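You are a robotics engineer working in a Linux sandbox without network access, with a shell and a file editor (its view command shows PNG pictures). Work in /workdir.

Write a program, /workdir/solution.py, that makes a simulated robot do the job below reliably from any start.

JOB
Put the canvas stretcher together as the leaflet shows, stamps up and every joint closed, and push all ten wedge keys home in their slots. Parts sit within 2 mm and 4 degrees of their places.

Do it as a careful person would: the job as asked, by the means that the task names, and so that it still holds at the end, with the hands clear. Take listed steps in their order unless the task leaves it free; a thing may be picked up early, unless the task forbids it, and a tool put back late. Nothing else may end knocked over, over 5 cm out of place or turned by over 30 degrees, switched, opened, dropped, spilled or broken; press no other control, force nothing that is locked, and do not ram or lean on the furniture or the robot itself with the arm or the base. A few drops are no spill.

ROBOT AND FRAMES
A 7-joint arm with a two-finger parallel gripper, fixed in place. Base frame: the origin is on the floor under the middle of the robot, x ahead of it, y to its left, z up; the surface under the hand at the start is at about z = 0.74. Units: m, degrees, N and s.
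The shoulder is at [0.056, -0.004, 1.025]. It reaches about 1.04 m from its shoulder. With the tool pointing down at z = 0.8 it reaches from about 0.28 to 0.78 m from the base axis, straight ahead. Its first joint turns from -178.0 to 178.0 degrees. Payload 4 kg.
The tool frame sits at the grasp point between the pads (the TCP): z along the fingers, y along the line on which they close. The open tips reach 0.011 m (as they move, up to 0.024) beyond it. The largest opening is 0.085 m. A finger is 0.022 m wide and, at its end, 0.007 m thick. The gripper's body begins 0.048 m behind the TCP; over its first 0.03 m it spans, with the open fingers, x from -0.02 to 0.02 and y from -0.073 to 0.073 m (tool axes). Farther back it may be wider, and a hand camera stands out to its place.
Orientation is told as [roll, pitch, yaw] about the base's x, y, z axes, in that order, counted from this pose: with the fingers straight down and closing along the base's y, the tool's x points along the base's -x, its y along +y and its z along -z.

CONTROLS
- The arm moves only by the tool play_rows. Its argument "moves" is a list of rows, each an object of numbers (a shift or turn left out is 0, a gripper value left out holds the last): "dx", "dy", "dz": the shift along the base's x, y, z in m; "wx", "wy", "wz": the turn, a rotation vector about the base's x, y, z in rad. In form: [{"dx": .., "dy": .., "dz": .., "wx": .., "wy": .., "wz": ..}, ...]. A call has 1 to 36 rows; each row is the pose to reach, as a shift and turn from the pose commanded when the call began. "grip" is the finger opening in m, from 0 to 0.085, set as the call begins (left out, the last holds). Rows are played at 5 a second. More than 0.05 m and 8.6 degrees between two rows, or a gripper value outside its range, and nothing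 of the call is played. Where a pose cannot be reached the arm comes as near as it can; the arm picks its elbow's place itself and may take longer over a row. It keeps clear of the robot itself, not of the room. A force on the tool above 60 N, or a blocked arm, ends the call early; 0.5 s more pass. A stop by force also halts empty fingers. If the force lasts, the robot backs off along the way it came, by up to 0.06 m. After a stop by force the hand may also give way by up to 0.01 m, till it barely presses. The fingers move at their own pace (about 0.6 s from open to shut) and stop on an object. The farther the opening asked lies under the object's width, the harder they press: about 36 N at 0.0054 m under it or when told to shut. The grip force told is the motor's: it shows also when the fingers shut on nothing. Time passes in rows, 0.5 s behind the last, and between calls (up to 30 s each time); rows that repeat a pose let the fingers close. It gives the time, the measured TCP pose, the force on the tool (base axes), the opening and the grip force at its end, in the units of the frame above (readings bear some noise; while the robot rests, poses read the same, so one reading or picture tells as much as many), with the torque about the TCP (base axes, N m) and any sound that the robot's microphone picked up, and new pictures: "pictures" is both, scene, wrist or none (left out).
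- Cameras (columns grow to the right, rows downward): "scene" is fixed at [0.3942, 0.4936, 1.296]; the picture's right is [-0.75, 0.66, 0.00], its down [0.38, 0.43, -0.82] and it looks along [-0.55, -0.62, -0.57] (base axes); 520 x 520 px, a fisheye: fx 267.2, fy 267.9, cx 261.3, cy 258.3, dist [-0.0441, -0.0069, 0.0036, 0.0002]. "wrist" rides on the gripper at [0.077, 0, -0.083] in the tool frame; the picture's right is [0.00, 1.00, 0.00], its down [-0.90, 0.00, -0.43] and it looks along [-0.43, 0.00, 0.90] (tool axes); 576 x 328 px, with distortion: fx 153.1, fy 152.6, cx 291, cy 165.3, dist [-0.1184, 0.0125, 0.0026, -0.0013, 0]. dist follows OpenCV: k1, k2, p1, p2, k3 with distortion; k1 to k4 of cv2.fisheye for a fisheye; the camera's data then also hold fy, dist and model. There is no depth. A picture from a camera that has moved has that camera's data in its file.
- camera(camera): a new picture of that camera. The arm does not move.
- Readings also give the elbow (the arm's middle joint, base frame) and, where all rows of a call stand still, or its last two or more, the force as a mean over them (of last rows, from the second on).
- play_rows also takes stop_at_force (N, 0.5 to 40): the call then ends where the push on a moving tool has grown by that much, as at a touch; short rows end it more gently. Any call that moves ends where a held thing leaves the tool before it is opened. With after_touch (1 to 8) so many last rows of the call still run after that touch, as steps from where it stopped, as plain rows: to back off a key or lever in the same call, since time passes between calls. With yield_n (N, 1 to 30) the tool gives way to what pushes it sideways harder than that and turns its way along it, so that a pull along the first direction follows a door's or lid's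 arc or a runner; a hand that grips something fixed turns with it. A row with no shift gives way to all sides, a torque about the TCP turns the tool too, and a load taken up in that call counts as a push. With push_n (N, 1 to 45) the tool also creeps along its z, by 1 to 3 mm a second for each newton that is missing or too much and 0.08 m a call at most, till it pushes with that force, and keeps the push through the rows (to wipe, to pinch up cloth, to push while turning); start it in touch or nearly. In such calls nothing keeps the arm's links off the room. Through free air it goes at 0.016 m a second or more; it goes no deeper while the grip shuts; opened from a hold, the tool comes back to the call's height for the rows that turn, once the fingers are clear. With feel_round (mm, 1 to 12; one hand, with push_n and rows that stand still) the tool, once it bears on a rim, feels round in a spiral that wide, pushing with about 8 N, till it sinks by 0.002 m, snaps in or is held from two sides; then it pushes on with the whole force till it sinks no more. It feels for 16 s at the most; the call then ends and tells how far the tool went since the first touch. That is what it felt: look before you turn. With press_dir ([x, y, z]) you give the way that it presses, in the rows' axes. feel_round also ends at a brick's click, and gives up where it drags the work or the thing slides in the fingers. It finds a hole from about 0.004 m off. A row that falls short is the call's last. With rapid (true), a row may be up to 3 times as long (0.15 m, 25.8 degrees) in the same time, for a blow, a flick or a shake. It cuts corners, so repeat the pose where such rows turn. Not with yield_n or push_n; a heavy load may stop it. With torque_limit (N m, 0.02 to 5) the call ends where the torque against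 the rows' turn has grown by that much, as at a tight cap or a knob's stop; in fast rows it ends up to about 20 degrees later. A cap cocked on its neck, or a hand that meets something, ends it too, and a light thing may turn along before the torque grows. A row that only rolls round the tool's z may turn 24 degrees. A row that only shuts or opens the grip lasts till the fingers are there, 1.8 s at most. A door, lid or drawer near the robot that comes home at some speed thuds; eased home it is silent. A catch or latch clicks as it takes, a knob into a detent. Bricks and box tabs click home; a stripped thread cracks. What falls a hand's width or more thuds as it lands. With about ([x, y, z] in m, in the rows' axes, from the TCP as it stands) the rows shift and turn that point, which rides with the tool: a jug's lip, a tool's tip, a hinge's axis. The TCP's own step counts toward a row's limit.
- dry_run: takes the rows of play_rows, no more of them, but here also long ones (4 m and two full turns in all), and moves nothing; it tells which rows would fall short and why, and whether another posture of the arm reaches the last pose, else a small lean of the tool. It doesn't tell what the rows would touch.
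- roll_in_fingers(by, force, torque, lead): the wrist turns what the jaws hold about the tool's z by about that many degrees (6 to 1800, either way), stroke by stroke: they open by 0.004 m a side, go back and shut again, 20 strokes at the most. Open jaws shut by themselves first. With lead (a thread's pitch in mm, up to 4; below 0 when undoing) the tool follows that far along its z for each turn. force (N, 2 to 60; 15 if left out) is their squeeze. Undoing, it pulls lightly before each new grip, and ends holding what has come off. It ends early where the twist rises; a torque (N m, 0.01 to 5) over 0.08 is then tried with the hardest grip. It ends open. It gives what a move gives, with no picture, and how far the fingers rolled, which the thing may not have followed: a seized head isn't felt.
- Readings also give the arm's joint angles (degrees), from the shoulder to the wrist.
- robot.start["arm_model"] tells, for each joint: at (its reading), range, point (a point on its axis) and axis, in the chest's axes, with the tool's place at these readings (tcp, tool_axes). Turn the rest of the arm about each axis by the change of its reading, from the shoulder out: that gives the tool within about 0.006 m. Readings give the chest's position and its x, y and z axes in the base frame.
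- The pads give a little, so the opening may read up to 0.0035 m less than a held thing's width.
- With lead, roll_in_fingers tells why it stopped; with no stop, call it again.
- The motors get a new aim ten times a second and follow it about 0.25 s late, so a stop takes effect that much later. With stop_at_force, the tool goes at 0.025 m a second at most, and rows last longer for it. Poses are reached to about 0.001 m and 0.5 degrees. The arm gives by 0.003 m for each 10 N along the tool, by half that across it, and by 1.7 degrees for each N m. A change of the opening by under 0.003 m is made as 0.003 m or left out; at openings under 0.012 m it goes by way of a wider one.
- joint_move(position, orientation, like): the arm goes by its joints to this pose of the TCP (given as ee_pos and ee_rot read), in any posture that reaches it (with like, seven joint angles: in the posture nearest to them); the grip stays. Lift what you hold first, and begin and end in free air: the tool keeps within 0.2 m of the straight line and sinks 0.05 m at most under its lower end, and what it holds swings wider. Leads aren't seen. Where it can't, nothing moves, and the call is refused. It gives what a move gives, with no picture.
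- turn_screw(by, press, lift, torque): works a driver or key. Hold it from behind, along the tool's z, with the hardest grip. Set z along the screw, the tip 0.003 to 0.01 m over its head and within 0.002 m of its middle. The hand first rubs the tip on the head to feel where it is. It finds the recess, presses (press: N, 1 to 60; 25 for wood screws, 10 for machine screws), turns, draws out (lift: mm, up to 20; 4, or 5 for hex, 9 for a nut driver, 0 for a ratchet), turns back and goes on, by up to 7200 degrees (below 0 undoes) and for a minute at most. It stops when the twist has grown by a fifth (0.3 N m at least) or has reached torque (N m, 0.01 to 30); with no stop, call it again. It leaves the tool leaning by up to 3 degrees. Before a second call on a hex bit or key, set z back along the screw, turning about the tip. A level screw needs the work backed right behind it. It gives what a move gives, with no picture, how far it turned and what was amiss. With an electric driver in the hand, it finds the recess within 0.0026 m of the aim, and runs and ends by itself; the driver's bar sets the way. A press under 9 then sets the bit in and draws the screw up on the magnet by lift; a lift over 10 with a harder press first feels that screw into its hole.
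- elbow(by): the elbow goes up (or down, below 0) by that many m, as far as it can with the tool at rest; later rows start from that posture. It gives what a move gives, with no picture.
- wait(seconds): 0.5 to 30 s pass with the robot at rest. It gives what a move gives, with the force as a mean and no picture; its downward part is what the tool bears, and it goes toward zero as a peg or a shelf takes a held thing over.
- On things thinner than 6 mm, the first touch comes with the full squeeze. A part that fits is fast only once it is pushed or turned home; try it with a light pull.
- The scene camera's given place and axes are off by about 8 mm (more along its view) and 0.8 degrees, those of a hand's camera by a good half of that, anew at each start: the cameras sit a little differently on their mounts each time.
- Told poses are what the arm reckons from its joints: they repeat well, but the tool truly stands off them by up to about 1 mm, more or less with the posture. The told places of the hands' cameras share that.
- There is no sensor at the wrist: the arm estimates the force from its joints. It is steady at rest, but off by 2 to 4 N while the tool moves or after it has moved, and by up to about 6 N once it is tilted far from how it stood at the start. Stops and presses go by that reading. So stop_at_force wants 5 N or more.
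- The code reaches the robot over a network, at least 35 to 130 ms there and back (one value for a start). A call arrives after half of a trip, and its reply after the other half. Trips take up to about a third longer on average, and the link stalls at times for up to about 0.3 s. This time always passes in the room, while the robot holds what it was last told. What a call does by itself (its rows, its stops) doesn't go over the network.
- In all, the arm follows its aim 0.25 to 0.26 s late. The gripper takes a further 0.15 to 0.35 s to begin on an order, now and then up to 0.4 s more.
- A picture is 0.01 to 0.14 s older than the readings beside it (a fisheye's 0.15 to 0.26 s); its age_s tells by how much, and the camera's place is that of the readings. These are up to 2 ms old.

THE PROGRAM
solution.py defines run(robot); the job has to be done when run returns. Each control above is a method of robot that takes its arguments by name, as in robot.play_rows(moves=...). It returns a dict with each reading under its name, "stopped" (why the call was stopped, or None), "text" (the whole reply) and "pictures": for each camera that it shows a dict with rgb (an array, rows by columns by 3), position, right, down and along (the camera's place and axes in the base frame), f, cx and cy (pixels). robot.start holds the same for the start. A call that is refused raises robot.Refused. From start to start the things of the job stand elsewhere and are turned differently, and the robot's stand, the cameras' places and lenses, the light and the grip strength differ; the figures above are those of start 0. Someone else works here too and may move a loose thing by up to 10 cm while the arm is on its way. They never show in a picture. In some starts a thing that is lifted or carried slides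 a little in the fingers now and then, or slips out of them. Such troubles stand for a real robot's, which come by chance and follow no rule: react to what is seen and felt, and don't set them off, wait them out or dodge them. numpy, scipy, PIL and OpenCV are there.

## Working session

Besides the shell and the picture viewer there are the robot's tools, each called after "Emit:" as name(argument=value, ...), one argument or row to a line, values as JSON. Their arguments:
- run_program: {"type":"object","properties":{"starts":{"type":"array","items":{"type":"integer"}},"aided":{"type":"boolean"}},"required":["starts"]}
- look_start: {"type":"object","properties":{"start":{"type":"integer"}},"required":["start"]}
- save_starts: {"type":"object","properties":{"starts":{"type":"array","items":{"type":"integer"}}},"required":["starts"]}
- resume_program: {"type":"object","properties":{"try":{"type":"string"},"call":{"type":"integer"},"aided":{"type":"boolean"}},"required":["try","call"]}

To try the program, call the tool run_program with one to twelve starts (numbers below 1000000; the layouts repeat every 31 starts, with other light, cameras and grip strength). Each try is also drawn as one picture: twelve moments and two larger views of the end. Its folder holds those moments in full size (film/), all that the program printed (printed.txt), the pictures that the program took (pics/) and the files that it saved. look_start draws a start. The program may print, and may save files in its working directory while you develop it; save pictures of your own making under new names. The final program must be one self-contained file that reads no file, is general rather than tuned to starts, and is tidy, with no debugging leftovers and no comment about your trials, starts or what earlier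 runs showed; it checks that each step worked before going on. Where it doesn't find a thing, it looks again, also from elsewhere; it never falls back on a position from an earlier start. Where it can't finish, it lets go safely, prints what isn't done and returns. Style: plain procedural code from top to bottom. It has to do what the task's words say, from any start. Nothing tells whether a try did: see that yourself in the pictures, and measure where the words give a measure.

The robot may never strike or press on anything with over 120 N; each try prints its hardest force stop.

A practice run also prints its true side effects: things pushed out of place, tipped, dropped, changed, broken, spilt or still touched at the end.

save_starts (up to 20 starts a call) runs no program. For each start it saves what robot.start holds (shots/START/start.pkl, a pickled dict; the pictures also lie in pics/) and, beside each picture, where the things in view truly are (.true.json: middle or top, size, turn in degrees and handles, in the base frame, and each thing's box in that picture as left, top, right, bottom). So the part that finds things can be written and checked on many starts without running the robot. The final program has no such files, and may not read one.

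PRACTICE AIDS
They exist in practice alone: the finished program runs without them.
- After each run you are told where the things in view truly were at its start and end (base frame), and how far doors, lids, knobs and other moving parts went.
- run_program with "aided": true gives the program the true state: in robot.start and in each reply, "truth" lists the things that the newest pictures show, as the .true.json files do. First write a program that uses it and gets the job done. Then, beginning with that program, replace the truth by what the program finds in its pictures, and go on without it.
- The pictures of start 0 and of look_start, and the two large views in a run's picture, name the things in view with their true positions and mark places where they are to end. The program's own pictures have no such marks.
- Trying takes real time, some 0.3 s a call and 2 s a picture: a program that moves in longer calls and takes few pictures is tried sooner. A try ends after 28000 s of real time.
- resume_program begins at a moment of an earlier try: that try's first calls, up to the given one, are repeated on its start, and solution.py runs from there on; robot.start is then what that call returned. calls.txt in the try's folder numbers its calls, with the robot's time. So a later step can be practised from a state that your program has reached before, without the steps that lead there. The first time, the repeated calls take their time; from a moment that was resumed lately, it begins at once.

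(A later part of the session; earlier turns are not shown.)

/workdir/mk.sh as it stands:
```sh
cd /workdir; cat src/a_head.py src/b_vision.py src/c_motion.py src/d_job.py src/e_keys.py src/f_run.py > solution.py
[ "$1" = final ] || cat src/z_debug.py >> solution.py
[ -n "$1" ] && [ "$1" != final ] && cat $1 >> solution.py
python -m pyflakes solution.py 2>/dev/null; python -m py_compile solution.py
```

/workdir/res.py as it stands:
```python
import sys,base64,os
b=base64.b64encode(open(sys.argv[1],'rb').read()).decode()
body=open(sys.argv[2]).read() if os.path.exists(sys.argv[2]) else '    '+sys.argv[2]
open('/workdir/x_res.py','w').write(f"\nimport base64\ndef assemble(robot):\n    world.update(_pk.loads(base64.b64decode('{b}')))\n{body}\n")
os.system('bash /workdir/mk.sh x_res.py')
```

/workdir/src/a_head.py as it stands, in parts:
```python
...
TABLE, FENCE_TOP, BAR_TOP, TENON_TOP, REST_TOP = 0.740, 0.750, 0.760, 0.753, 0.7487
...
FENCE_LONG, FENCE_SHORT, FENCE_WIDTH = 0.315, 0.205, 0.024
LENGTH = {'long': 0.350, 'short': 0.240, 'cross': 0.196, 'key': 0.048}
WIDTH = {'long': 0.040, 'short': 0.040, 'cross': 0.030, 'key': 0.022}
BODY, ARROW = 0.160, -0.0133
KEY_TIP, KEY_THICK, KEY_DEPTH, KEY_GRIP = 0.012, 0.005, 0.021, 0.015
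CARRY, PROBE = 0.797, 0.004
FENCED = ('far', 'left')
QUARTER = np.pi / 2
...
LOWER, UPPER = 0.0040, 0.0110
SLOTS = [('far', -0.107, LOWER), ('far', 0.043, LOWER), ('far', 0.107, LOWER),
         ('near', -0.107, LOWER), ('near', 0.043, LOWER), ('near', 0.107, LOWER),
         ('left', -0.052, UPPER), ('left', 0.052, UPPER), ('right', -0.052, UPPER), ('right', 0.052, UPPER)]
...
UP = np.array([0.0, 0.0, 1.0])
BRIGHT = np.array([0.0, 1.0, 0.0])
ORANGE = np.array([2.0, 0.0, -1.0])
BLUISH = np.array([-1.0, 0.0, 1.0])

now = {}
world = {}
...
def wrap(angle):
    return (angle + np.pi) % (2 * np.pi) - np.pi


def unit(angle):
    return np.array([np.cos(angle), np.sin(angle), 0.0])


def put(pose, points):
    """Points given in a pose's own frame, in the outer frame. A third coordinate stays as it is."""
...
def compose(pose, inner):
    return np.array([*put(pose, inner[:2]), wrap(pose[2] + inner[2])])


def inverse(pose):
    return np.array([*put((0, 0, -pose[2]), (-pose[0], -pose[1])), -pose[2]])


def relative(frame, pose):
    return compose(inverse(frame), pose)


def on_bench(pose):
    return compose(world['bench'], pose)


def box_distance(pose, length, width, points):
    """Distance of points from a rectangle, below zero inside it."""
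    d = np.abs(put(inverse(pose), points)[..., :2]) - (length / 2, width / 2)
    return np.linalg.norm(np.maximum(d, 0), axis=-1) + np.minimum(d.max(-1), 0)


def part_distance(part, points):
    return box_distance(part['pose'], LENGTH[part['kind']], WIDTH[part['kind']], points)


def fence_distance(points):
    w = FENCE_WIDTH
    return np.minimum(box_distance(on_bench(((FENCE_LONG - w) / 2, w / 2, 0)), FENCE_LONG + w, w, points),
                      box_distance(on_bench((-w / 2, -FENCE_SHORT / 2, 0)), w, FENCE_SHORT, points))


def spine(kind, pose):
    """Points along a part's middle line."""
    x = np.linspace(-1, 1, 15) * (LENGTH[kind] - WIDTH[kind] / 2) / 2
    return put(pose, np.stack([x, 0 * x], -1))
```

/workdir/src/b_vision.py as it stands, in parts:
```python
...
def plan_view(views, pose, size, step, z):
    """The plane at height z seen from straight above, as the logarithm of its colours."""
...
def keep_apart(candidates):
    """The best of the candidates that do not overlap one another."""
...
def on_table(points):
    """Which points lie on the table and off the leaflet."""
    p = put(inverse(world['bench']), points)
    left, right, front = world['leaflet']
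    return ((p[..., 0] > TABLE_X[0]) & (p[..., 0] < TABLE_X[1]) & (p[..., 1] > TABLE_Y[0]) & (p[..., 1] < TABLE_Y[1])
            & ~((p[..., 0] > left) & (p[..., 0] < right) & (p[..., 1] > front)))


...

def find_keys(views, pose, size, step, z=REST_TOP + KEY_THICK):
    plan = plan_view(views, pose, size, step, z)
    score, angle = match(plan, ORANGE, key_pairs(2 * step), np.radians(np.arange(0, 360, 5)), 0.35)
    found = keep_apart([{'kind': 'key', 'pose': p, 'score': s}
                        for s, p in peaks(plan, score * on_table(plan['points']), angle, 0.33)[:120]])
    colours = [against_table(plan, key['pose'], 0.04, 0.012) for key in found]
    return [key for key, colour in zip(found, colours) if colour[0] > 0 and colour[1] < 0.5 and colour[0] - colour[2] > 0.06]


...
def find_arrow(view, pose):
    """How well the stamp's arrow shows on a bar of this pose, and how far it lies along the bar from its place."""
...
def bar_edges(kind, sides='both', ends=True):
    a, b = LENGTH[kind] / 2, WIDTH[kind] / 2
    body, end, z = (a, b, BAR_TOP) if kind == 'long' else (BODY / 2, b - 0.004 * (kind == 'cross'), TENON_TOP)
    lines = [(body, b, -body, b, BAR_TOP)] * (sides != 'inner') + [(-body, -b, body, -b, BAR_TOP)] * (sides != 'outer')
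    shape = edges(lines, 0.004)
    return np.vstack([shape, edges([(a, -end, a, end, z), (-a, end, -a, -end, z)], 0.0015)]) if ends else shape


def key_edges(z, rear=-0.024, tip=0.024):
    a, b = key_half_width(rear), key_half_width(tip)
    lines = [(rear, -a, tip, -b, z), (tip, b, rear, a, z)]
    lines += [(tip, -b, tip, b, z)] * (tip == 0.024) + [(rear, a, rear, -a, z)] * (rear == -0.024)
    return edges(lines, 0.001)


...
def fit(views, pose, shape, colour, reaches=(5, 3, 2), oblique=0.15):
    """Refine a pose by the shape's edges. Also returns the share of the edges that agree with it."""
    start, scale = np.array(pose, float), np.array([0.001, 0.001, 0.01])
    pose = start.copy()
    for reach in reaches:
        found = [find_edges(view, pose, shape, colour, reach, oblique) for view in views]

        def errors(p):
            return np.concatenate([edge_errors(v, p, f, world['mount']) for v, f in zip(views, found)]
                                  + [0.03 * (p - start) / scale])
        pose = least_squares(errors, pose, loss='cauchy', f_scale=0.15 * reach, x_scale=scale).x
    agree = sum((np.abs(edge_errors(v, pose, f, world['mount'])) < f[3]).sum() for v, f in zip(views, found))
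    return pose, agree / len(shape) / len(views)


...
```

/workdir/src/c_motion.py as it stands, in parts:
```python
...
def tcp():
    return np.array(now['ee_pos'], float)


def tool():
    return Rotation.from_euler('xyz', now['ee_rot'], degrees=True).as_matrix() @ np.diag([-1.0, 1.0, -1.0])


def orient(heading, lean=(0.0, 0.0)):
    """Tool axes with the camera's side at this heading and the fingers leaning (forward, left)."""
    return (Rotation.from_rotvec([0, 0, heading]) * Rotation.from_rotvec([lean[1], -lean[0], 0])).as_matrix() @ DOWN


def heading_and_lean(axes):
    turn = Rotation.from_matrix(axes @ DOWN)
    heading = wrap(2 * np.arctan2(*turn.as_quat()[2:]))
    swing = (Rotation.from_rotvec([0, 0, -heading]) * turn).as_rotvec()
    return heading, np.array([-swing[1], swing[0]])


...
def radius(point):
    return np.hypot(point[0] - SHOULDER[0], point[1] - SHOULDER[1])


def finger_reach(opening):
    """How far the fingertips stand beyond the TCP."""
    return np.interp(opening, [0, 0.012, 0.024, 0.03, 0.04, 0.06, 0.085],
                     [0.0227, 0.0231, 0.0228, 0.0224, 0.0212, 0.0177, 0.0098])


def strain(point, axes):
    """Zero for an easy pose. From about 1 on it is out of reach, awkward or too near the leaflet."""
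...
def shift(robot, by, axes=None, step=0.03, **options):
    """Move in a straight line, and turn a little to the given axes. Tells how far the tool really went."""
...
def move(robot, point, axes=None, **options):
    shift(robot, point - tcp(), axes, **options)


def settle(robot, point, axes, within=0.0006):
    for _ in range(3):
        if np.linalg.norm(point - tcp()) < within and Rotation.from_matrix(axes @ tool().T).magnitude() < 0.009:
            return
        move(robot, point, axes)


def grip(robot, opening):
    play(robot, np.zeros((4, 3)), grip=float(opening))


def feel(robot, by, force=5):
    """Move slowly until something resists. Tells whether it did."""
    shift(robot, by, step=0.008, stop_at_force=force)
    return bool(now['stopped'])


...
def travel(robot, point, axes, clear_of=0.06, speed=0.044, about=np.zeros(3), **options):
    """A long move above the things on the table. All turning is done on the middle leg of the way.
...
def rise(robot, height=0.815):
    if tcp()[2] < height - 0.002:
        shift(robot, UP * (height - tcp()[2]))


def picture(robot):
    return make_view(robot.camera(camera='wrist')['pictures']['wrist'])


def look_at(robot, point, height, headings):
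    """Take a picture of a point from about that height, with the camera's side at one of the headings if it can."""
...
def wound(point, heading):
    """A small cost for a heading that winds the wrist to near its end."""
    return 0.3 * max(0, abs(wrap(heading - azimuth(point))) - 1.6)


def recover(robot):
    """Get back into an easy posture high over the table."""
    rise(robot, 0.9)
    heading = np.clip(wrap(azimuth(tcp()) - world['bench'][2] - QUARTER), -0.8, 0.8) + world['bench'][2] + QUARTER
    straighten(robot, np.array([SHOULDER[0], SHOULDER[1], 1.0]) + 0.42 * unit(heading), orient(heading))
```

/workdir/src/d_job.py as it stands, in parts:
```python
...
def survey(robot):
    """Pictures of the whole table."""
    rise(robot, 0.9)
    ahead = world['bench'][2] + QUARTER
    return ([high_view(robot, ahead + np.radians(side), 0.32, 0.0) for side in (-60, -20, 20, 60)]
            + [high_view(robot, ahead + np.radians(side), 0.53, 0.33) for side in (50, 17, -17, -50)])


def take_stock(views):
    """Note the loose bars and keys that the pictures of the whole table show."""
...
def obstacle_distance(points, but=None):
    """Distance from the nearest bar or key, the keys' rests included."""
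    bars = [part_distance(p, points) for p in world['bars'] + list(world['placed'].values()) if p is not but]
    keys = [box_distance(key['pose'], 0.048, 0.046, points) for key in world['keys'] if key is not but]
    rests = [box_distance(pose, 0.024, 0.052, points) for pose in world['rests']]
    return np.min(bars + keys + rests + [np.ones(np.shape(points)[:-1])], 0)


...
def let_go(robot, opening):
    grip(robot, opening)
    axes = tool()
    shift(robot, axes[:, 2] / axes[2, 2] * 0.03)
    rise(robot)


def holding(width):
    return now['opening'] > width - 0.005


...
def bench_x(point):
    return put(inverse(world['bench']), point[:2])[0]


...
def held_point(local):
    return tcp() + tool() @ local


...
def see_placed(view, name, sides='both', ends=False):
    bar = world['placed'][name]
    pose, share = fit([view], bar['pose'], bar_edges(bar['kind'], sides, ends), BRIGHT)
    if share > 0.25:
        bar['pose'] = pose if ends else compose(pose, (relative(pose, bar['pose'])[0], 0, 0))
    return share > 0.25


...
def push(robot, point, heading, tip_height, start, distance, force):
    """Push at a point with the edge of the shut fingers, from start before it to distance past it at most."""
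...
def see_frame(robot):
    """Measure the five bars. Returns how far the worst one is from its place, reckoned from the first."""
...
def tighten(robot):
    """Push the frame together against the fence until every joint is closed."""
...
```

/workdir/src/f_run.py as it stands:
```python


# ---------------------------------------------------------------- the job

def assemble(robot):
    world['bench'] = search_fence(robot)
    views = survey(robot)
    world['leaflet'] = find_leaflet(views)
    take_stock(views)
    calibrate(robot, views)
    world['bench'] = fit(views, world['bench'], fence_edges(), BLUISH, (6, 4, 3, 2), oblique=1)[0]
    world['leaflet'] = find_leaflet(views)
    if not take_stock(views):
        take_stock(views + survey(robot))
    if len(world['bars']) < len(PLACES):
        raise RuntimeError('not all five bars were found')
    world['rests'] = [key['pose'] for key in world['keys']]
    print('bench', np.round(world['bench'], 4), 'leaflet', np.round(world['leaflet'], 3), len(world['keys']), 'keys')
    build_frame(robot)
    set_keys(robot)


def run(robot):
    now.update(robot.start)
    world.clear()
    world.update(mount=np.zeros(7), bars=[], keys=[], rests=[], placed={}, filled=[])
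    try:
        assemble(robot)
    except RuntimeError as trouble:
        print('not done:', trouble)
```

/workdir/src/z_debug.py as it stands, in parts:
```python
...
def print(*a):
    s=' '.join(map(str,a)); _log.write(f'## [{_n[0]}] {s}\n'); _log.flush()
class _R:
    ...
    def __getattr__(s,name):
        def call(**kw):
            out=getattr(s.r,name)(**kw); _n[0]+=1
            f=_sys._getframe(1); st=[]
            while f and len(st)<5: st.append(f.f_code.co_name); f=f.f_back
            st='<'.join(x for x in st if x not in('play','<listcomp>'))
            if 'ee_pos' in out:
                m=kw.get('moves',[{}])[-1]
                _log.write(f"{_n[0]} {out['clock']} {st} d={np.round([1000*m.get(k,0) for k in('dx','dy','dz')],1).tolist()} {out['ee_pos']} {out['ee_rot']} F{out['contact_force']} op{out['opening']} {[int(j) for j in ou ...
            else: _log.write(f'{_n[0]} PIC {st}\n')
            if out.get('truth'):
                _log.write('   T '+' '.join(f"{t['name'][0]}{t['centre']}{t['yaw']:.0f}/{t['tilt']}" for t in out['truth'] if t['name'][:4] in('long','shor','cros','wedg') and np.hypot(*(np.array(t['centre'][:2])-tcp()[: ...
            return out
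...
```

View /workdir/v/w.png

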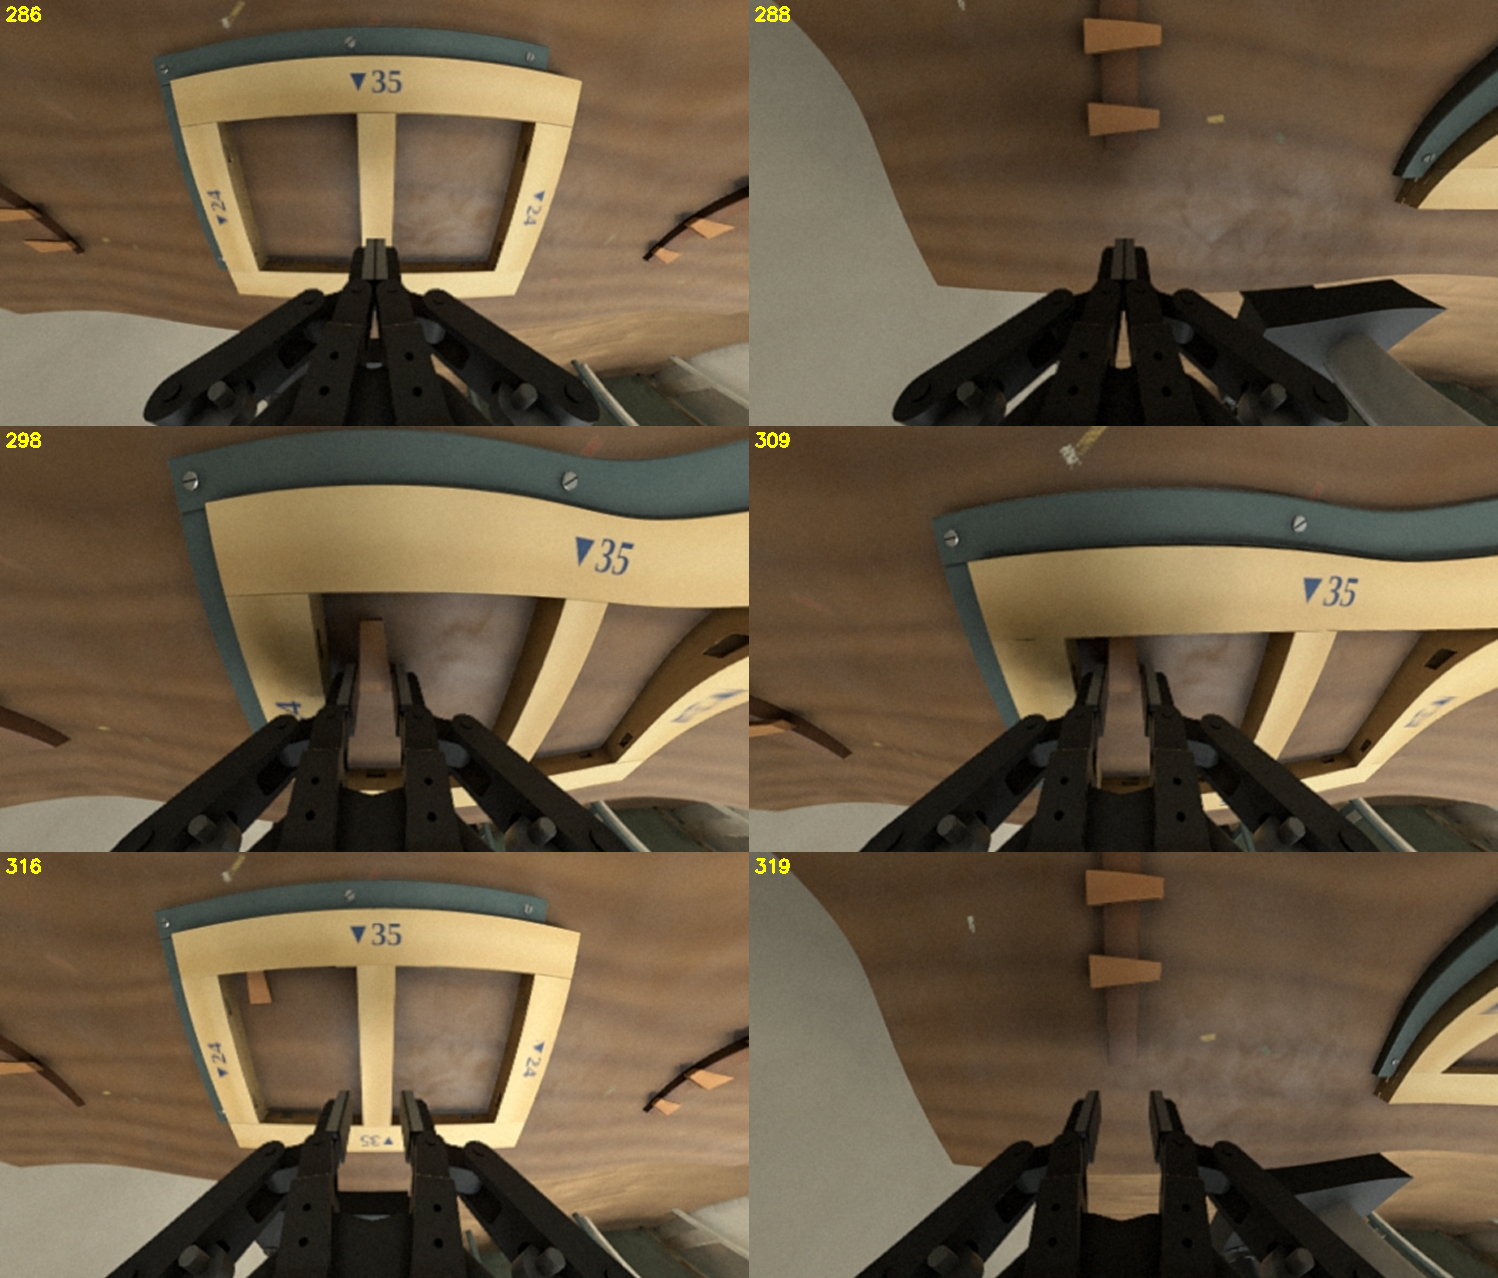

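```bash
cd /workdir; cp -r src src_bak1
cat > src/e_keys.py <<'EOF'


# ---------------------------------------------------------------- picking keys up

def mouth(slot):
    """The middle of a slot's mouth, facing into the slot."""
    return compose(world['placed'][slot[0]]['pose'], (slot[1], -0.02, QUARTER))


def home_pose(slot):
    return compose(mouth(slot), (KEY_DEPTH - LENGTH['key'] / 2, 0, 0))


def in_a_slot(pose):
    return any(np.hypot(*(home_pose(slot) - pose)[:2]) < 0.012 for slot in world['filled'])


def fixtures():
    """What a loose key may lie on or against, as (pose, length, width, height of the top)."""
    return ([(bar['pose'], LENGTH[bar['kind']], WIDTH[bar['kind']], BAR_TOP) for bar in world['placed'].values()]
            + [(*arm, FENCE_TOP) for arm in fence_arms()] + [(rest, *REST, REST_TOP) for rest in world['rests']]
            + [(home_pose(slot), LENGTH['key'], WIDTH['key'], TABLE + slot[2] + KEY_THICK) for slot in world['filled']])


def floor_under(pose):
    return max([TABLE] + [top for *box, top in fixtures() if box_distance(*box, pose[:2]) < 0])


def room_for(key, points):
    """Distance of points from all that stands higher than what the key lies on."""
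    others = [(k['pose'], LENGTH['key'], WIDTH['key'], floor_under(k['pose']) + KEY_THICK) for k in world['keys'] if k is not key]
    return np.min([box_distance(*box, points) for *box, top in fixtures() + others if top > key['floor'] + 0.001]
                  + [np.ones(len(points))], 0)


def key_outline(key):
    return put(key['pose'], key_edges(0)[::4, :2])


def see_key(robot, key):
    """Look at a loose key from above and note its pose. Follows it if it has been moved."""
    for height, size, step in ((0.14, 0.13, 0.001), (0.28, 0.32, 0.0015), (0.14, 0.13, 0.001)):
        pose = key['pose']
        view = look_at(robot, pose, height, [pose[2], pose[2] + QUARTER, pose[2] - QUARTER])
        found = [k for k in find_keys([view], pose, (size, size), step, floor_under(pose) + KEY_THICK)
                 if k['score'] > 0.42 and not in_a_slot(k['pose'])
                 and all(other is key or np.hypot(*(other['pose'] - k['pose'])[:2]) > 0.015 for other in world['keys'])]
        if found:
            seen = min(found, key=lambda k: np.hypot(*(k['pose'] - pose)[:2]))
            floor = floor_under(seen['pose'])
            key['pose'], share = fit([view], seen['pose'], key_edges(floor + KEY_THICK),
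                                     REDDISH if floor == BAR_TOP else ORANGE, (4, 3, 2), oblique=0.5)
            key['floor'] = floor_under(key['pose'])
            print('  key at', np.round([*key['pose'], key['floor']], 4), f'shape {seen["score"]:.2f} edges {share:.2f}')
            if height < 0.2 and np.hypot(*(key['pose'] - pose)[:2]) < 0.025:
                return True
        elif height > 0.2:
            break
    return False


def key_hold(pose, floor, turn=0.0, lean=0.0):
    """TCP, tool axes and opening that hold a key: by its wide end, or by both ends if turn is a quarter."""
    by_ends = abs(np.sin(turn)) > 0.5
    width = LENGTH['key'] if by_ends else WIDTH['key']
    axes = orient(pose[2] + turn, (lean, 0))
    pad = np.array([(x, 0, finger_reach(width) - z) for x in np.linspace(-0.011, 0.011, 12)
                    for z in np.linspace(0, 0.02, 21)]) @ axes.T
    z = (max(TABLE + 0.001, floor - 0.005) if by_ends and floor == REST_TOP else floor + 0.0007) - pad[:, 2].min()
    contact = pad[np.abs(pad[:, 2] + z - floor - KEY_THICK / 2) < KEY_THICK / 2].mean(0)
    return np.array([*put(pose, (0 if by_ends else -KEY_GRIP, 0)) - contact[:2], z]), axes, width


def choose_key_hold(key):
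    """The turn and lean of the hand that takes a loose key best. None if it leans on something or is hemmed in."""
    if room_for(key, key_outline(key)).min() < -0.001 or len(key['tried']) > 2:
        return None
    options = []
    for turn in (0.0, QUARTER, -QUARTER, np.pi):
        for lean in np.arange(0, 0.8, 0.08):
            point, axes, width = key_hold(key['pose'], key['floor'], turn, lean)
            fingers = np.array([(x, side * (width / 2 + y), finger_reach(width))
                                for x in (-0.013, 0, 0.013) for y in (0.003, 0.018) for side in (-1, 1)]) @ axes.T + point
            worst = max(strain(point, axes), strain(point + UP * 0.03, axes))
            if room_for(key, fingers).min() > 0.001 and (lean or turn or worst < 0.7):
                cost = worst + 10 * max(0, worst - 0.9) + 2 * lean + key['tried'].count(turn)
                options.append((cost + bool(lean or turn) * (1.5 + 0.3 * (abs(np.sin(turn)) < 0.5)), turn, lean))
    return min(options)[1:] if options else None


def grasp_key(robot, key, turn, lean):
    """Go down on a key and shut the fingers. Tells whether they hold it."""
    point, axes, width = key_hold(key['pose'], key['floor'], turn, lean)
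    down = axes[:, 2] / -axes[2, 2]
    if not travel(robot, point - down * (0.805 - point[2]), axes, grip=width + 0.01):
        recover(robot)
        return False
    move(robot, point - down * max(0.009, BAR_TOP + 0.003 - key['floor']), axes)
    to_the_floor = key['floor'] != REST_TOP or not (turn or lean)
    if feel(robot, point + down * 0.012 * to_the_floor - tcp(), 5):
        shift(robot, UP * 0.0015)
    grip(robot, 0)
    if abs(now['opening'] - width) < 0.003:
        shift(robot, UP * max(0.012, CARRY - tcp()[2]), step=0.015)
        return True
    print('  the key is not between the fingers')
    let_go(robot, width + 0.01)
    return False


def drag_key(robot, key):
    """Put a fingertip on a key that cannot be gripped where it lies, and draw it into the open."""
    outline = key_outline(key)
    key['floor'] = TABLE

    def openness(way):
        return (sum(min(0.025, room_for(key, outline + share * way[:2]).min()) for share in (0.25, 0.5, 0.75, 1))
                - np.linalg.norm(way) / 10 - max(0, radius(key['pose'] + way) - 0.7) / 2 + on_table(outline + way[:2]).mean())
    way = max((length * unit(angle) for length in (0.03, 0.045) for angle in np.radians(np.arange(0, 360, 15))), key=openness)
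    options = []
    for x, y in [(x, y) for x in (-0.018, -0.009, 0, 0.009, 0.018) for y in (-0.007, 0, 0.007)]:
        spot = put(key['pose'], (x, y, TABLE + KEY_THICK))
        for heading in key['pose'][2] + QUARTER * np.arange(4):
            fingers = put((*spot[:2], heading), [(a, b) for a in (-0.011, 0, 0.011) for b in (-0.011, 0.011)])
            crowded = 300 * max(0, 0.002 - room_for(key, fingers).min()) + 20 * np.hypot(x, 2 * y)
            for lean in (0, 0.15, 0.3, 0.45, 0.6):
                axes = orient(heading, (lean, 0))
                place = spot - axes @ (-0.011 * (lean > 0), 0, finger_reach(0))
                options.append((crowded + 2 * lean + 2 * strain(place, axes) + wound(place, heading), place, axes))
    _, place, axes = min(options, key=lambda option: option[0])
    print('  drawing the key into the open')
    if not travel(robot, place + UP * 0.04, axes, grip=0.0):
        return recover(robot)
    feel(robot, -UP * 0.052, 5)
    shift(robot, way, step=0.005, push_n=7, press_dir=[0, 0, -1])
    rise(robot)
    key.update(pose=key['pose'] + way, tried=[])


def key_lost(robot, key):
    """Tells whether the key has slipped out. It is then to be looked for under the hand."""
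    if holding(WIDTH['key']):
        return False
    print('  the key has slipped out')
    key.update(pose=np.array([*tcp()[:2], key['pose'][2]]), tried=[])
    rise(robot)
    return True


def lay_key(robot, key, slot, turn=0.0, lean=0.0):
    """Lay the held key down in the middle of the frame's window next to a slot, where it is easy to take."""
    middle = on_bench((0.103 if bench_x(mouth(slot)) < 0.175 else 0.247, -0.12, 0))
    options = []
    for angle in world['bench'][2] + np.radians(np.arange(0, 360, 30)):
        pose = np.array([*middle[:2], wrap(angle)])
        point, axes, width = key_hold(pose, TABLE, turn, lean)
        cost = 3 * strain(point, axes) + wound(point, angle + turn) + wound(point, angle)
        options.append((cost + 0.05 * abs(wrap(angle - key['pose'][2])), pose, point, axes))
    _, pose, point, axes = min(options, key=lambda option: option[0])
    rise(robot, CARRY)
    if carry_key(robot, key, point, axes):
        if feel(robot, point - UP * 0.008 - tcp(), 5):
            shift(robot, UP * 0.0008)
        key.update(pose=pose, tried=[])
        let_go(robot, width + 0.01)


def carry_key(robot, key, point, axes):
    """Carry the held key low over the bars to above a point. Tells whether it is still held."""
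    for _ in range(3):
        if key_lost(robot, key):
            return False
        if travel(robot, point + UP * max(0.033, CARRY - point[2]), axes, speed=0.035):
            break
    return not key_lost(robot, key)


# ---------------------------------------------------------------- pushing keys home

def see_slot(view, slot):
    """Measure the bar of a slot in a close picture. The arrow and the nearer end tell where it lies along itself."""
    bar = world['placed'][slot[0]]
    see_placed(view, slot[0])
    score, offset = find_arrow(view, bar['pose'])
    marks = [(ARROW, offset)] * (score > 0.35)
    if bar['kind'] == 'long':
        shape = bar_edges('long')
        pose, share = fit([view], bar['pose'], shape[shape[:, 3] * np.sign(slot[1]) > 0.9], BRIGHT, (8, 3, 2))
        marks += [(np.sign(slot[1]) * LENGTH['long'] / 2, relative(bar['pose'], pose)[0])] * (share > 0.5)
    if marks:
        places, offsets = np.array(marks).T
        weights = 1 / (np.abs(places - put(inverse(bar['pose']), view['position'])[0]) + 0.005)
        bar['pose'] = compose(bar['pose'], (np.average(offsets, weights=weights), 0, 0))


def key_error(robot, slot):
    """Look how the key in a slot stands off its home, as (deeper, to the left, turn). None if there is no key."""
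    view = look_at(robot, compose(mouth(slot), (-0.01, 0, 0)), 0.135, [mouth(slot)[2]])
    see_slot(view, slot)
    home, best = home_pose(slot), (0.3, None)
    for out in (0.0, 0.004, 0.008, 0.012):
        guess = compose(home, (-out, 0, 0))
        shape = key_edges(TABLE + slot[2] + KEY_THICK - 0.0007, tip=out)
        for other in world['filled']:
            if other != slot:
                shape = shape[box_distance(home_pose(other), LENGTH['key'], WIDTH['key'], put(guess, shape[:, :2])) > 0.002]
        pose, share = fit([view], guess, shape, ORANGE, (5, 3, 2), oblique=0.5)
        share = min(share, fit([view], pose, shape[shape[:, 3] < -0.9], ORANGE, (2,), oblique=0.5)[1])
        if share > best[0] + 0.1 and relative(home, pose)[0] > -0.016:
            best = (share, relative(home, pose))
    return best[1]


def touch_down(robot, key, slot, lean):
    """Set the held key on the table in front of a slot, tip foremost, which levels it and tells its height.

    Returns the key's pose as the camera then sees it, or None if it sits badly in the fingers."""
    line = mouth(slot)
    spot = compose(line if slot[2] == LOWER else mouth((slot[0], 0.0)), (-0.018 - LENGTH['key'] / 2, 0, 0))
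    point, axes = key_hold(spot, TABLE)[0], orient(line[2], (lean, 0))
    if not carry_key(robot, key, point, axes):
        return None
    feel(robot, point - UP * 0.008 - tcp(), 5)
    if key_lost(robot, key) or abs(tcp()[2] - point[2]) > 0.0035:
        return None
    view = picture(robot)
    see_slot(view, slot)
    guess = compose((*tcp()[:2], heading_and_lean(tool())[0]), (KEY_GRIP, 0, 0))
    pose, share = fit([view], guess, key_edges(TABLE + KEY_THICK, rear=-0.004), ORANGE, (7, 4, 2), oblique=0.5)
    x, y, angle = relative(guess, pose)
    print(f'  in the hand: {1000 * x:.1f} and {1000 * y:.1f} mm, {np.degrees(angle):.1f} degrees off, edges {share:.2f}')
    return pose if share > 0.5 and abs(x) < 0.004 and abs(angle) < 0.08 else None


def in_slot(local, slot):
    """A point that rides with the tool, as (depth in the slot, left of its line, height)."""
    return put(inverse(mouth(slot)), held_point(local))


def run_up(robot, tip, slot, height):
    """Bring the held key's tip to the slot's mouth in small steps, keeping to its line and height."""
    line = mouth(slot)
    shift(robot, put(line, (-0.014, 0, height)) - held_point(tip), step=0.015)
    for _ in range(14):
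        x, y, z = in_slot(tip, slot)
        if x > -0.002:
            return
        shift(robot, unit(line[2]) * min(0.002, -0.001 - x) - 0.5 * (unit(line[2] + QUARTER) * y + UP * (z - height)))


def advance(robot, point, slot, depth):
    """Move along the slot's line until a point of the held key would be that deep. Returns how far the hand lags."""
    x, y, _ = in_slot(point, slot)
    ahead, left = unit(mouth(slot)[2]), unit(mouth(slot)[2] + QUARTER)
    return depth - x - shift(robot, ahead * (depth - x) - left * y * (abs(y) > 0.0003), step=0.0015) @ ahead


def slide_in(robot, tip, rear, slot):
    """Slide the held key into the slot by stages, seeing that neither the bar nor the key gives way. Tells whether it went in."""
    ahead = unit(mouth(slot)[2])
    for depth, point, slack in ((0.004, tip, 0.0017), (0.013, (tip + rear) / 2, 0.004)):
        lag = advance(robot, point, slot, depth - np.linalg.norm(point - tip))
        see_slot(picture(robot), slot)
        x, y, z = in_slot(tip, slot)
        print(f'  {1000 * (z - TABLE):.1f} mm high the key is {1000 * x:.1f} mm in, {1000 * y:.1f} aside')
        if x < depth - slack or not holding(WIDTH['key']):
            shift(robot, -ahead * (lag + x + 0.008), step=0.005)
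            return False
    advance(robot, rear, slot, KEY_DEPTH - LENGTH['key'] + overshoot(slot))
    return True


def overshoot(slot):
    """How far the hand aims past a key's home. A bar with no fence behind it would slide away."""
    return 0.0035 if slot[0] in FENCED else 0.001


def insert_key(robot, key, slot):
    """Carry the held key to its slot and slide it in, trying at several heights. Tells whether it is in."""
    for attempt, up in enumerate((0, -0.0007, 0.0006)):
        pose = touch_down(robot, key, slot, -0.012 * (attempt + 1))
        if pose is None:
            break
        tip, rear = [tool().T @ (put(pose, (end * LENGTH['key'] / 2, 0, TABLE)) - tcp()) for end in (1, -1)]
        world['rear'] = rear
        turn = wrap(mouth(slot)[2] - pose[2])
        shift(robot, UP * slot[2], Rotation.from_rotvec(UP * turn).as_matrix() @ tool() if abs(turn) > 0.009 else None)
        run_up(robot, tip, slot, TABLE + slot[2] + up)
        if slide_in(robot, tip, rear, slot):
            let_go(robot, KEY_RELEASE)
            key['pose'] = compose(mouth(slot), (-0.025, 0, 0))
            return True
        if key_lost(robot, key):
            return False
        rise(robot, CARRY)
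    if holding(WIDTH['key']):
        lay_key(robot, key, slot)
    return False


def regrip(robot, slot, error):
    """Take a key in its slot by the wide end again, bring that end onto the slot's line and push."""
    end = put(compose(home_pose(slot), error), (-LENGTH['key'] / 2, 0))
    point, axes, width = key_hold(compose((*end, mouth(slot)[2]), (LENGTH['key'] / 2, 0, 0)), TABLE + slot[2])
    rear = np.array([KEY_GRIP - LENGTH['key'] / 2, world['rear'][1], finger_reach(width)])
    point -= axes[:, 1] * rear[1]
    if not travel(robot, point + UP * (0.805 - point[2]), axes, grip=KEY_RELEASE):
        return recover(robot)
    settle(robot, point + UP * 0.008, axes)
    if not feel(robot, point - tcp(), 6):
        grip(robot, 0)
        if holding(width):
            advance(robot, rear, slot, KEY_DEPTH - LENGTH['key'] + overshoot(slot))
    let_go(robot, KEY_RELEASE)


def pinch(robot, slot, out):
    """Squeeze a key home between its end and the back of the bar."""
    span = WIDTH['long'] + LENGTH['key'] - KEY_DEPTH
    middle = compose(mouth(slot), (WIDTH['long'] - (span + out) / 2, 0, 0))
    tips = TABLE + (0.002 if slot[2] == LOWER else 0.0098)
    point = np.array([*middle[:2], tips + finger_reach(span)])
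    heading = min((middle[2] + QUARTER, middle[2] - QUARTER), key=lambda h: strain(point, orient(h)) + wound(point, h))
    axes = orient(heading)
    if not travel(robot, point + UP * (0.805 - point[2]), axes, grip=span + out + 0.008):
        return recover(robot)
    settle(robot, point + UP * (BAR_TOP + 0.002 - tips), axes)
    if not feel(robot, point - tcp(), 6):
        grip(robot, span - 0.003)
        print(f'  pinched to {1000 * now["opening"]:.1f} mm')
    let_go(robot, span + out + 0.008)


def seat_key(robot, slot):
    """See that a key is home and square, and put it right if it is not. Tells 'home', 'righted', 'amiss' or 'gone'."""
    for attempt in range(6):
        error = key_error(robot, slot)
        if error is None:
            print('  there is no key in the slot')
            return 'gone'
        x, y, angle = error
        print(f'  key {-1000 * x:.1f} mm short of home, {1000 * y:.1f} mm aside, {np.degrees(angle):.1f} degrees')
        square = abs(angle) < 0.04 + 0.003 * attempt
        if square and x > -0.0012:
            return 'righted' if attempt else 'home'
        if attempt == 5:
            return 'amiss'
        if slot[0] in FENCED or x < -0.005 or not square and (x > -0.0012 or attempt % 2 == 0):
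            regrip(robot, slot, error)
        else:
            pinch(robot, slot, -x)


def next_key(robot):
    """The key to take next: any that lies astray, else the one easiest to reach."""
    def rank(key):
        return (sum(np.hypot(*(key['pose'] - place)[:2]) < 0.015 for place in world['vain']),
                any(np.hypot(*(key['pose'] - rest)[:2]) < 0.01 for rest in world['rests']), radius(key['pose']))
    for _ in range(3):
        if world['keys']:
            return min(world['keys'], key=rank)
        take_stock(survey(robot))
    raise RuntimeError('a key was not found')


def set_key(robot, slot):
    for _ in range(16):
        key = next_key(robot)
        if not see_key(robot, key):
            world['vain'].append(key['pose'])
            take_stock(survey(robot))
            continue
        hold = choose_key_hold(key)
        if hold is None:
            drag_key(robot, key)
        elif not grasp_key(robot, key, *hold):
            key['tried'].append(hold[0])
        elif any(hold):
            lay_key(robot, key, slot, *hold)
        elif insert_key(robot, key, slot) and seat_key(robot, slot) != 'gone':
            world['keys'] = [k for k in world['keys'] if k is not key]
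            world['filled'].append(slot)
            return
    raise RuntimeError(f'a key would not go into the {slot[0]} bar')


def set_keys(robot, slots):
    """Put keys into these slots, then go over joints and keys until one round finds nothing to put right."""
    for _ in range(5):
        for slot in slots:
            if slot not in world['filled']:
                print(f'key {SLOTS.index(slot) + 1}')
                set_key(robot, slot)
        if see_frame(robot) > 0.0011:
            tighten(robot)
        states = {slot: seat_key(robot, slot) for slot in slots}
        for slot in slots:
            if states[slot] == 'gone':
                world['filled'].remove(slot)
                world['keys'].append({'kind': 'key', 'pose': compose(mouth(slot), (-0.025, 0, 0)), 'tried': []})
        if all(state == 'home' for state in states.values()):
            return True
    return False
EOF
python - <<'EOF'
import re
def sub(f,a,b,n=1):
    s=open(f).read(); assert a in s,(f,a); open(f,'w').write(s.replace(a,b,n))
h='src/a_head.py'
sub(h,"KEY_TIP, KEY_THICK, KEY_DEPTH, KEY_GRIP = 0.012, 0.005, 0.021, 0.015\nCARRY, PROBE = 0.797, 0.004\n",
"KEY_TIP, KEY_THICK, KEY_DEPTH, KEY_GRIP, KEY_RELEASE = 0.012, 0.005, 0.021, 0.015, 0.026\nREST, CARRY = (0.024, 0.052), 0.797\n")
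sub(h,"BLUISH = np.array([-1.0, 0.0, 1.0])\n","BLUISH = np.array([-1.0, 0.0, 1.0])\nREDDISH = np.array([1.0, -1.0, 0.0])\n")
s=open(h).read()
i=s.index('def fence_distance'); j=s.index('def spine')
s=s[:i]+'''def fence_arms():
    w = FENCE_WIDTH
    return [(on_bench(((FENCE_LONG - w) / 2, w / 2, 0)), FENCE_LONG + w, w), (on_bench((-w / 2, -FENCE_SHORT / 2, 0)), w, FENCE_SHORT)]


def fence_distance(points):
    return np.min([box_distance(*arm, points) for arm in fence_arms()], 0)


'''+s[j:]
open(h,'w').write(s)
v='src/b_vision.py'
sub(v,'''def find_keys(views, pose, size, step, z=REST_TOP + KEY_THICK):
    plan = plan_view(views, pose, size, step, z)
''','''def paint_out_frame(plan):
    """Give the joined bars the colour of the table, but not the redder things that lie on them."""
    distance = np.min([part_distance(bar, plan['points']) for bar in world['placed'].values()] + [np.ones(plan['seen'].shape)], 0)
    wood, table = plan['seen'] & (distance < -0.004), plan['seen'] & (distance > 0.012) & (distance < 0.08)
    if wood.sum() > 50 and table.sum() > 50:
        red = plan['log'] @ REDDISH
        pale = np.clip((np.percentile(red[wood], 30) + 0.17 - red) / 0.08, 0, 1) * (distance < 0.01)
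        plan['log'] += pale[..., None] * (np.median(plan['log'][table], 0) - plan['log'])


def find_keys(views, pose, size, step, z=REST_TOP + KEY_THICK):
    plan = plan_view(views, pose, size, step, z)
    paint_out_frame(plan)
''')
sub(v,"found = keep_apart([{'kind': 'key', 'pose': p, 'score': s}","found = keep_apart([{'kind': 'key', 'pose': p, 'score': s, 'tried': []}")
d='src/d_job.py'
sub(d,"bar_edges(bar['kind'], sides, ends), BRIGHT)","bar_edges(bar['kind'], sides, ends), BRIGHT, (10, 5, 3, 2))")
sub(d,"box_distance(pose, 0.024, 0.052, points)","box_distance(pose, *REST, points)")
m='src/c_motion.py'
sub(m,'''    return np.interp(opening, [0, 0.012, 0.024, 0.03, 0.04, 0.06, 0.085],
                     [0.0227, 0.0231, 0.0228, 0.0224, 0.0212, 0.0177, 0.0098])''','''    return np.sqrt(0.056 ** 2 - (opening / 2 - 0.006) ** 2) - 0.0329''')
f='src/f_run.py'
sub(f,"    set_keys(robot)\n","    keys_stage(robot)\n")
sub(f,"def run(robot):",'''def keys_stage(robot):
    print('lower', set_keys(robot, SLOTS[:6]))
    print('all', set_keys(robot, SLOTS))


def run(robot):''')
sub(f,"filled=[])","filled=[], vain=[])")
z='src/z_debug.py'
sub(z," and np.hypot(*(np.array(t['centre'][:2])-tcp()[:2]))<0.25)"," and np.hypot(*(np.array(t['centre'][:2])-tcp()[:2]))<0.45)")
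EOF
cat > body_k.py <<'EOF'
    world.setdefault('vain', [])
    for k in world['keys']: k.setdefault('tried', [])
    keys_stage(robot)
EOF
python res.py runs/016_start5/w_end.pkl body_k.py; python -c "
import numpy as np
for o in (0,.012,.024,.03,.04,.06,.085): print(np.sqrt(0.056**2-(o/2-0.006)**2)-0.0329)"
```

```text
0.022777643628300225
0.023100000000000002
0.022777643628300225
0.02237205442174192
0.021321766846903838
0.01769644256269407
0.009570578051163847
```

Emit:
resume_program(
  try="016_start5",
  call=251,
  aided=true,
)

```text
start 5: the program ran to its end; ended at 396 s after 11 calls; force stops 0; side effects: stretcher key1 is still touched; picture: runs/019_start5/film.png
truly, at the start (base frame, m): short stretcher bar middle [0.454, 0.568, 0.75], turned -179.0 degrees; short stretcher bar middle [0.385, -0.245, 0.75], turned 174.0 degrees; crossbar middle [0.321, 0.14, 0.75], turned 90.0 degrees; long stretcher bar middle [0.48, -0.467, 0.75], turned -18.0 degrees; wedge key middle [0.23, 0.335, 0.751], turned -163.0 degrees; wedge key middle [0.231, -0.315, 0.751], turned -8.0 degrees; wedge key middle [0.28, 0.351, 0.751], turned -163.0 degrees; wedge key middle [0.283, -0.322, 0.751], turned -8.0 degrees; wedge key middle [0.329, 0.366, 0.751], turned -163.0 degrees; wedge key middle [0.334, -0.329, 0.751], turned -8.0 degrees; wedge key middle [0.379, 0.382, 0.751], turned -163.0 degrees; wedge key middle [0.386, -0.336, 0.751], turned -8.0 degrees; wedge key middle [0.429, 0.397, 0.751], turned -163.0 degrees; wedge key middle [0.437, -0.343, 0.751], turned -8.0 degrees; long stretcher bar middle [0.486, 0.05, 0.75], turned -91.0 degrees; key rest middle [0.328, 0.369, 0.744], turned -73.0 degrees
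truly, at the end (base frame, m): short stretcher bar middle [0.421, 0.235, 0.75], turned 0.0 degrees; short stretcher bar middle [0.42, -0.075, 0.75], turned -180.0 degrees; crossbar middle [0.421, 0.08, 0.75], turned 0.0 degrees; long stretcher bar middle [0.321, 0.08, 0.75], turned 90.0 degrees; wedge key middle [0.23, 0.335, 0.751], turned -163.0 degrees; wedge key middle [0.459, 0.187, 0.743], turned -90.0 degrees; wedge key middle [0.28, 0.351, 0.751], turned -163.0 degrees; wedge key middle [0.283, -0.322, 0.751], turned -8.0 degrees; wedge key middle [0.329, 0.366, 0.751], turned -163.0 degrees; wedge key middle [0.334, -0.329, 0.751], turned -8.0 degrees; wedge key middle [0.379, 0.382, 0.751], turned -163.0 degrees; wedge key middle [0.386, -0.336, 0.751], turned -8.0 degrees; wedge key middle [0.429, 0.397, 0.751], turned -163.0 degrees; wedge key middle [0.437, -0.343, 0.751], turned -8.0 degrees; long stretcher bar middle [0.52, 0.08, 0.75], turned -90.0 degrees; key rest middle [0.328, 0.369, 0.744], turned -73.0 degrees
Traceback (most recent call last):
  File "solution.py", line 1659, in run
    try: _run(_R(robot))
         ~~~~^^^^^^^^^^^
  File "solution.py", line 1624, in run
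    assemble(robot)
    ~~~~~~~~^^^^^^^
  File "solution.py", line 1669, in assemble
    keys_stage(robot)
    ~~~~~~~~~~^^^^^^^
  File "solution.py", line 1615, in keys_stage
    print('lower', set_keys(robot, SLOTS[:6]))
                   ~~~~~~~~^^^^^^^^^^^^^^^^^^
  File "solution.py", line 1654, in g
    _pk.dump(world,open(f'w_{_n[0]:04d}_{name}.pkl','wb')); return f(*a,**k)
                                                                   ~^^^^^^^^
  File "solution.py", line 1581, in set_keys
    set_key(robot, slot)
    ~~~~~~~^^^^^^^^^^^^^
  File "solution.py", line 1654, in g
    _pk.dump(world,open(f'w_{_n[0]:04d}_{name}.pkl','wb')); return f(*a,**k)
                                                                   ~^^^^^^^^
  File "solution.py", line 1568, in set_key
    elif insert_key(robot, key, slot) and seat_key(robot, slot) != 'gone':
         ~~~~~~~~~~^^^^^^^^^^^^^^^^^^
  File "solution.py", line 1469, in insert_key
    pose = touch_down(robot, key, slot, -0.012 * (attempt + 1))
  File "solution.py", line 1415, in touch_down
    see_slot(view, slot)
    ~~~~~~~~^^^^^^^^^^^^
  File "solution.py", line 1377, in see_slot
    marks += [(np.sign(slot[1]) * LENGTH['long'] / 2, relative(bar['pose'], pose)[0])] * (share > 0.5)
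             ~~~~~~~~~~~~~~~~~~~~~~~~~~~~~~~~~~~~~~~~~~~~~~~~~~~~~~~~~~~~~~~~~~~~~~~~~~^~~~~~~~~~~~~~~
TypeError: can't multiply sequence by non-int of type 'numpy.bool'

## [11] Traceback (most recent call last):
```

```bash
cd /workdir; sed -i "s/    return pose, agree \/ len(shape) \/ len(views)/    return pose, float(agree \/ len(shape) \/ len(views))/" src/b_vision.py; grep -n "agree / len" src/b_vision.py; python res.py runs/016_start5/w_end.pkl body_k.py
```

```text
312:    return pose, float(agree / len(shape) / len(views))
```

Emit:
resume_program(
  try="016_start5",
  call=251,
  aided=true,
)

```text
start 5: the program ran to its end; ended at 1290 s after 665 calls; force stops 0; side effects: none; picture: runs/020_start5/film.png
truly, at the start (base frame, m): short stretcher bar middle [0.454, 0.568, 0.75], turned -179.0 degrees; short stretcher bar middle [0.385, -0.245, 0.75], turned 174.0 degrees; crossbar middle [0.321, 0.14, 0.75], turned 90.0 degrees; long stretcher bar middle [0.48, -0.467, 0.75], turned -18.0 degrees; wedge key middle [0.23, 0.335, 0.751], turned -163.0 degrees; wedge key middle [0.231, -0.315, 0.751], turned -8.0 degrees; wedge key middle [0.28, 0.351, 0.751], turned -163.0 degrees; wedge key middle [0.283, -0.322, 0.751], turned -8.0 degrees; wedge key middle [0.329, 0.366, 0.751], turned -163.0 degrees; wedge key middle [0.334, -0.329, 0.751], turned -8.0 degrees; wedge key middle [0.379, 0.382, 0.751], turned -163.0 degrees; wedge key middle [0.386, -0.336, 0.751], turned -8.0 degrees; wedge key middle [0.429, 0.397, 0.751], turned -163.0 degrees; wedge key middle [0.437, -0.343, 0.751], turned -8.0 degrees; long stretcher bar middle [0.486, 0.05, 0.75], turned -91.0 degrees; key rest middle [0.328, 0.369, 0.744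], turned -73.0 degrees
truly, at the end (base frame, m): short stretcher bar middle [0.421, 0.235, 0.75], turned 0.0 degrees; short stretcher bar middle [0.42, -0.079, 0.75], turned -178.0 degrees; crossbar middle [0.42, 0.077, 0.75], turned 2.0 degrees; long stretcher bar middle [0.291, 0.072, 0.75], turned 85.0 degrees; wedge key middle [0.497, 0.038, 0.746], turned -90.0 degrees; wedge key middle [0.497, 0.188, 0.746], turned -90.0 degrees; wedge key middle [0.31, -0.035, 0.746], turned 90.0 degrees; wedge key middle [0.497, -0.027, 0.746], turned -89.0 degrees; wedge key middle [0.447, 0.162, 0.742], turned 23.0 degrees; wedge key middle [0.418, 0.149, 0.742], turned 5.0 degrees; wedge key middle [0.436, 0.158, 0.746], turned 10.0 degrees; wedge key middle [0.387, 0.129, 0.742], turned 29.0 degrees; wedge key middle [0.464, 0.176, 0.742], turned 23.0 degrees; wedge key middle [0.455, 0.169, 0.748], turned -61.0 degrees; long stretcher bar middle [0.52, 0.08, 0.75], turned -90.0 degrees; key rest middle [0.328, 0.369, 0.744], turned -73.0 degrees
## [665] not done: a key would not go into the near bar
```

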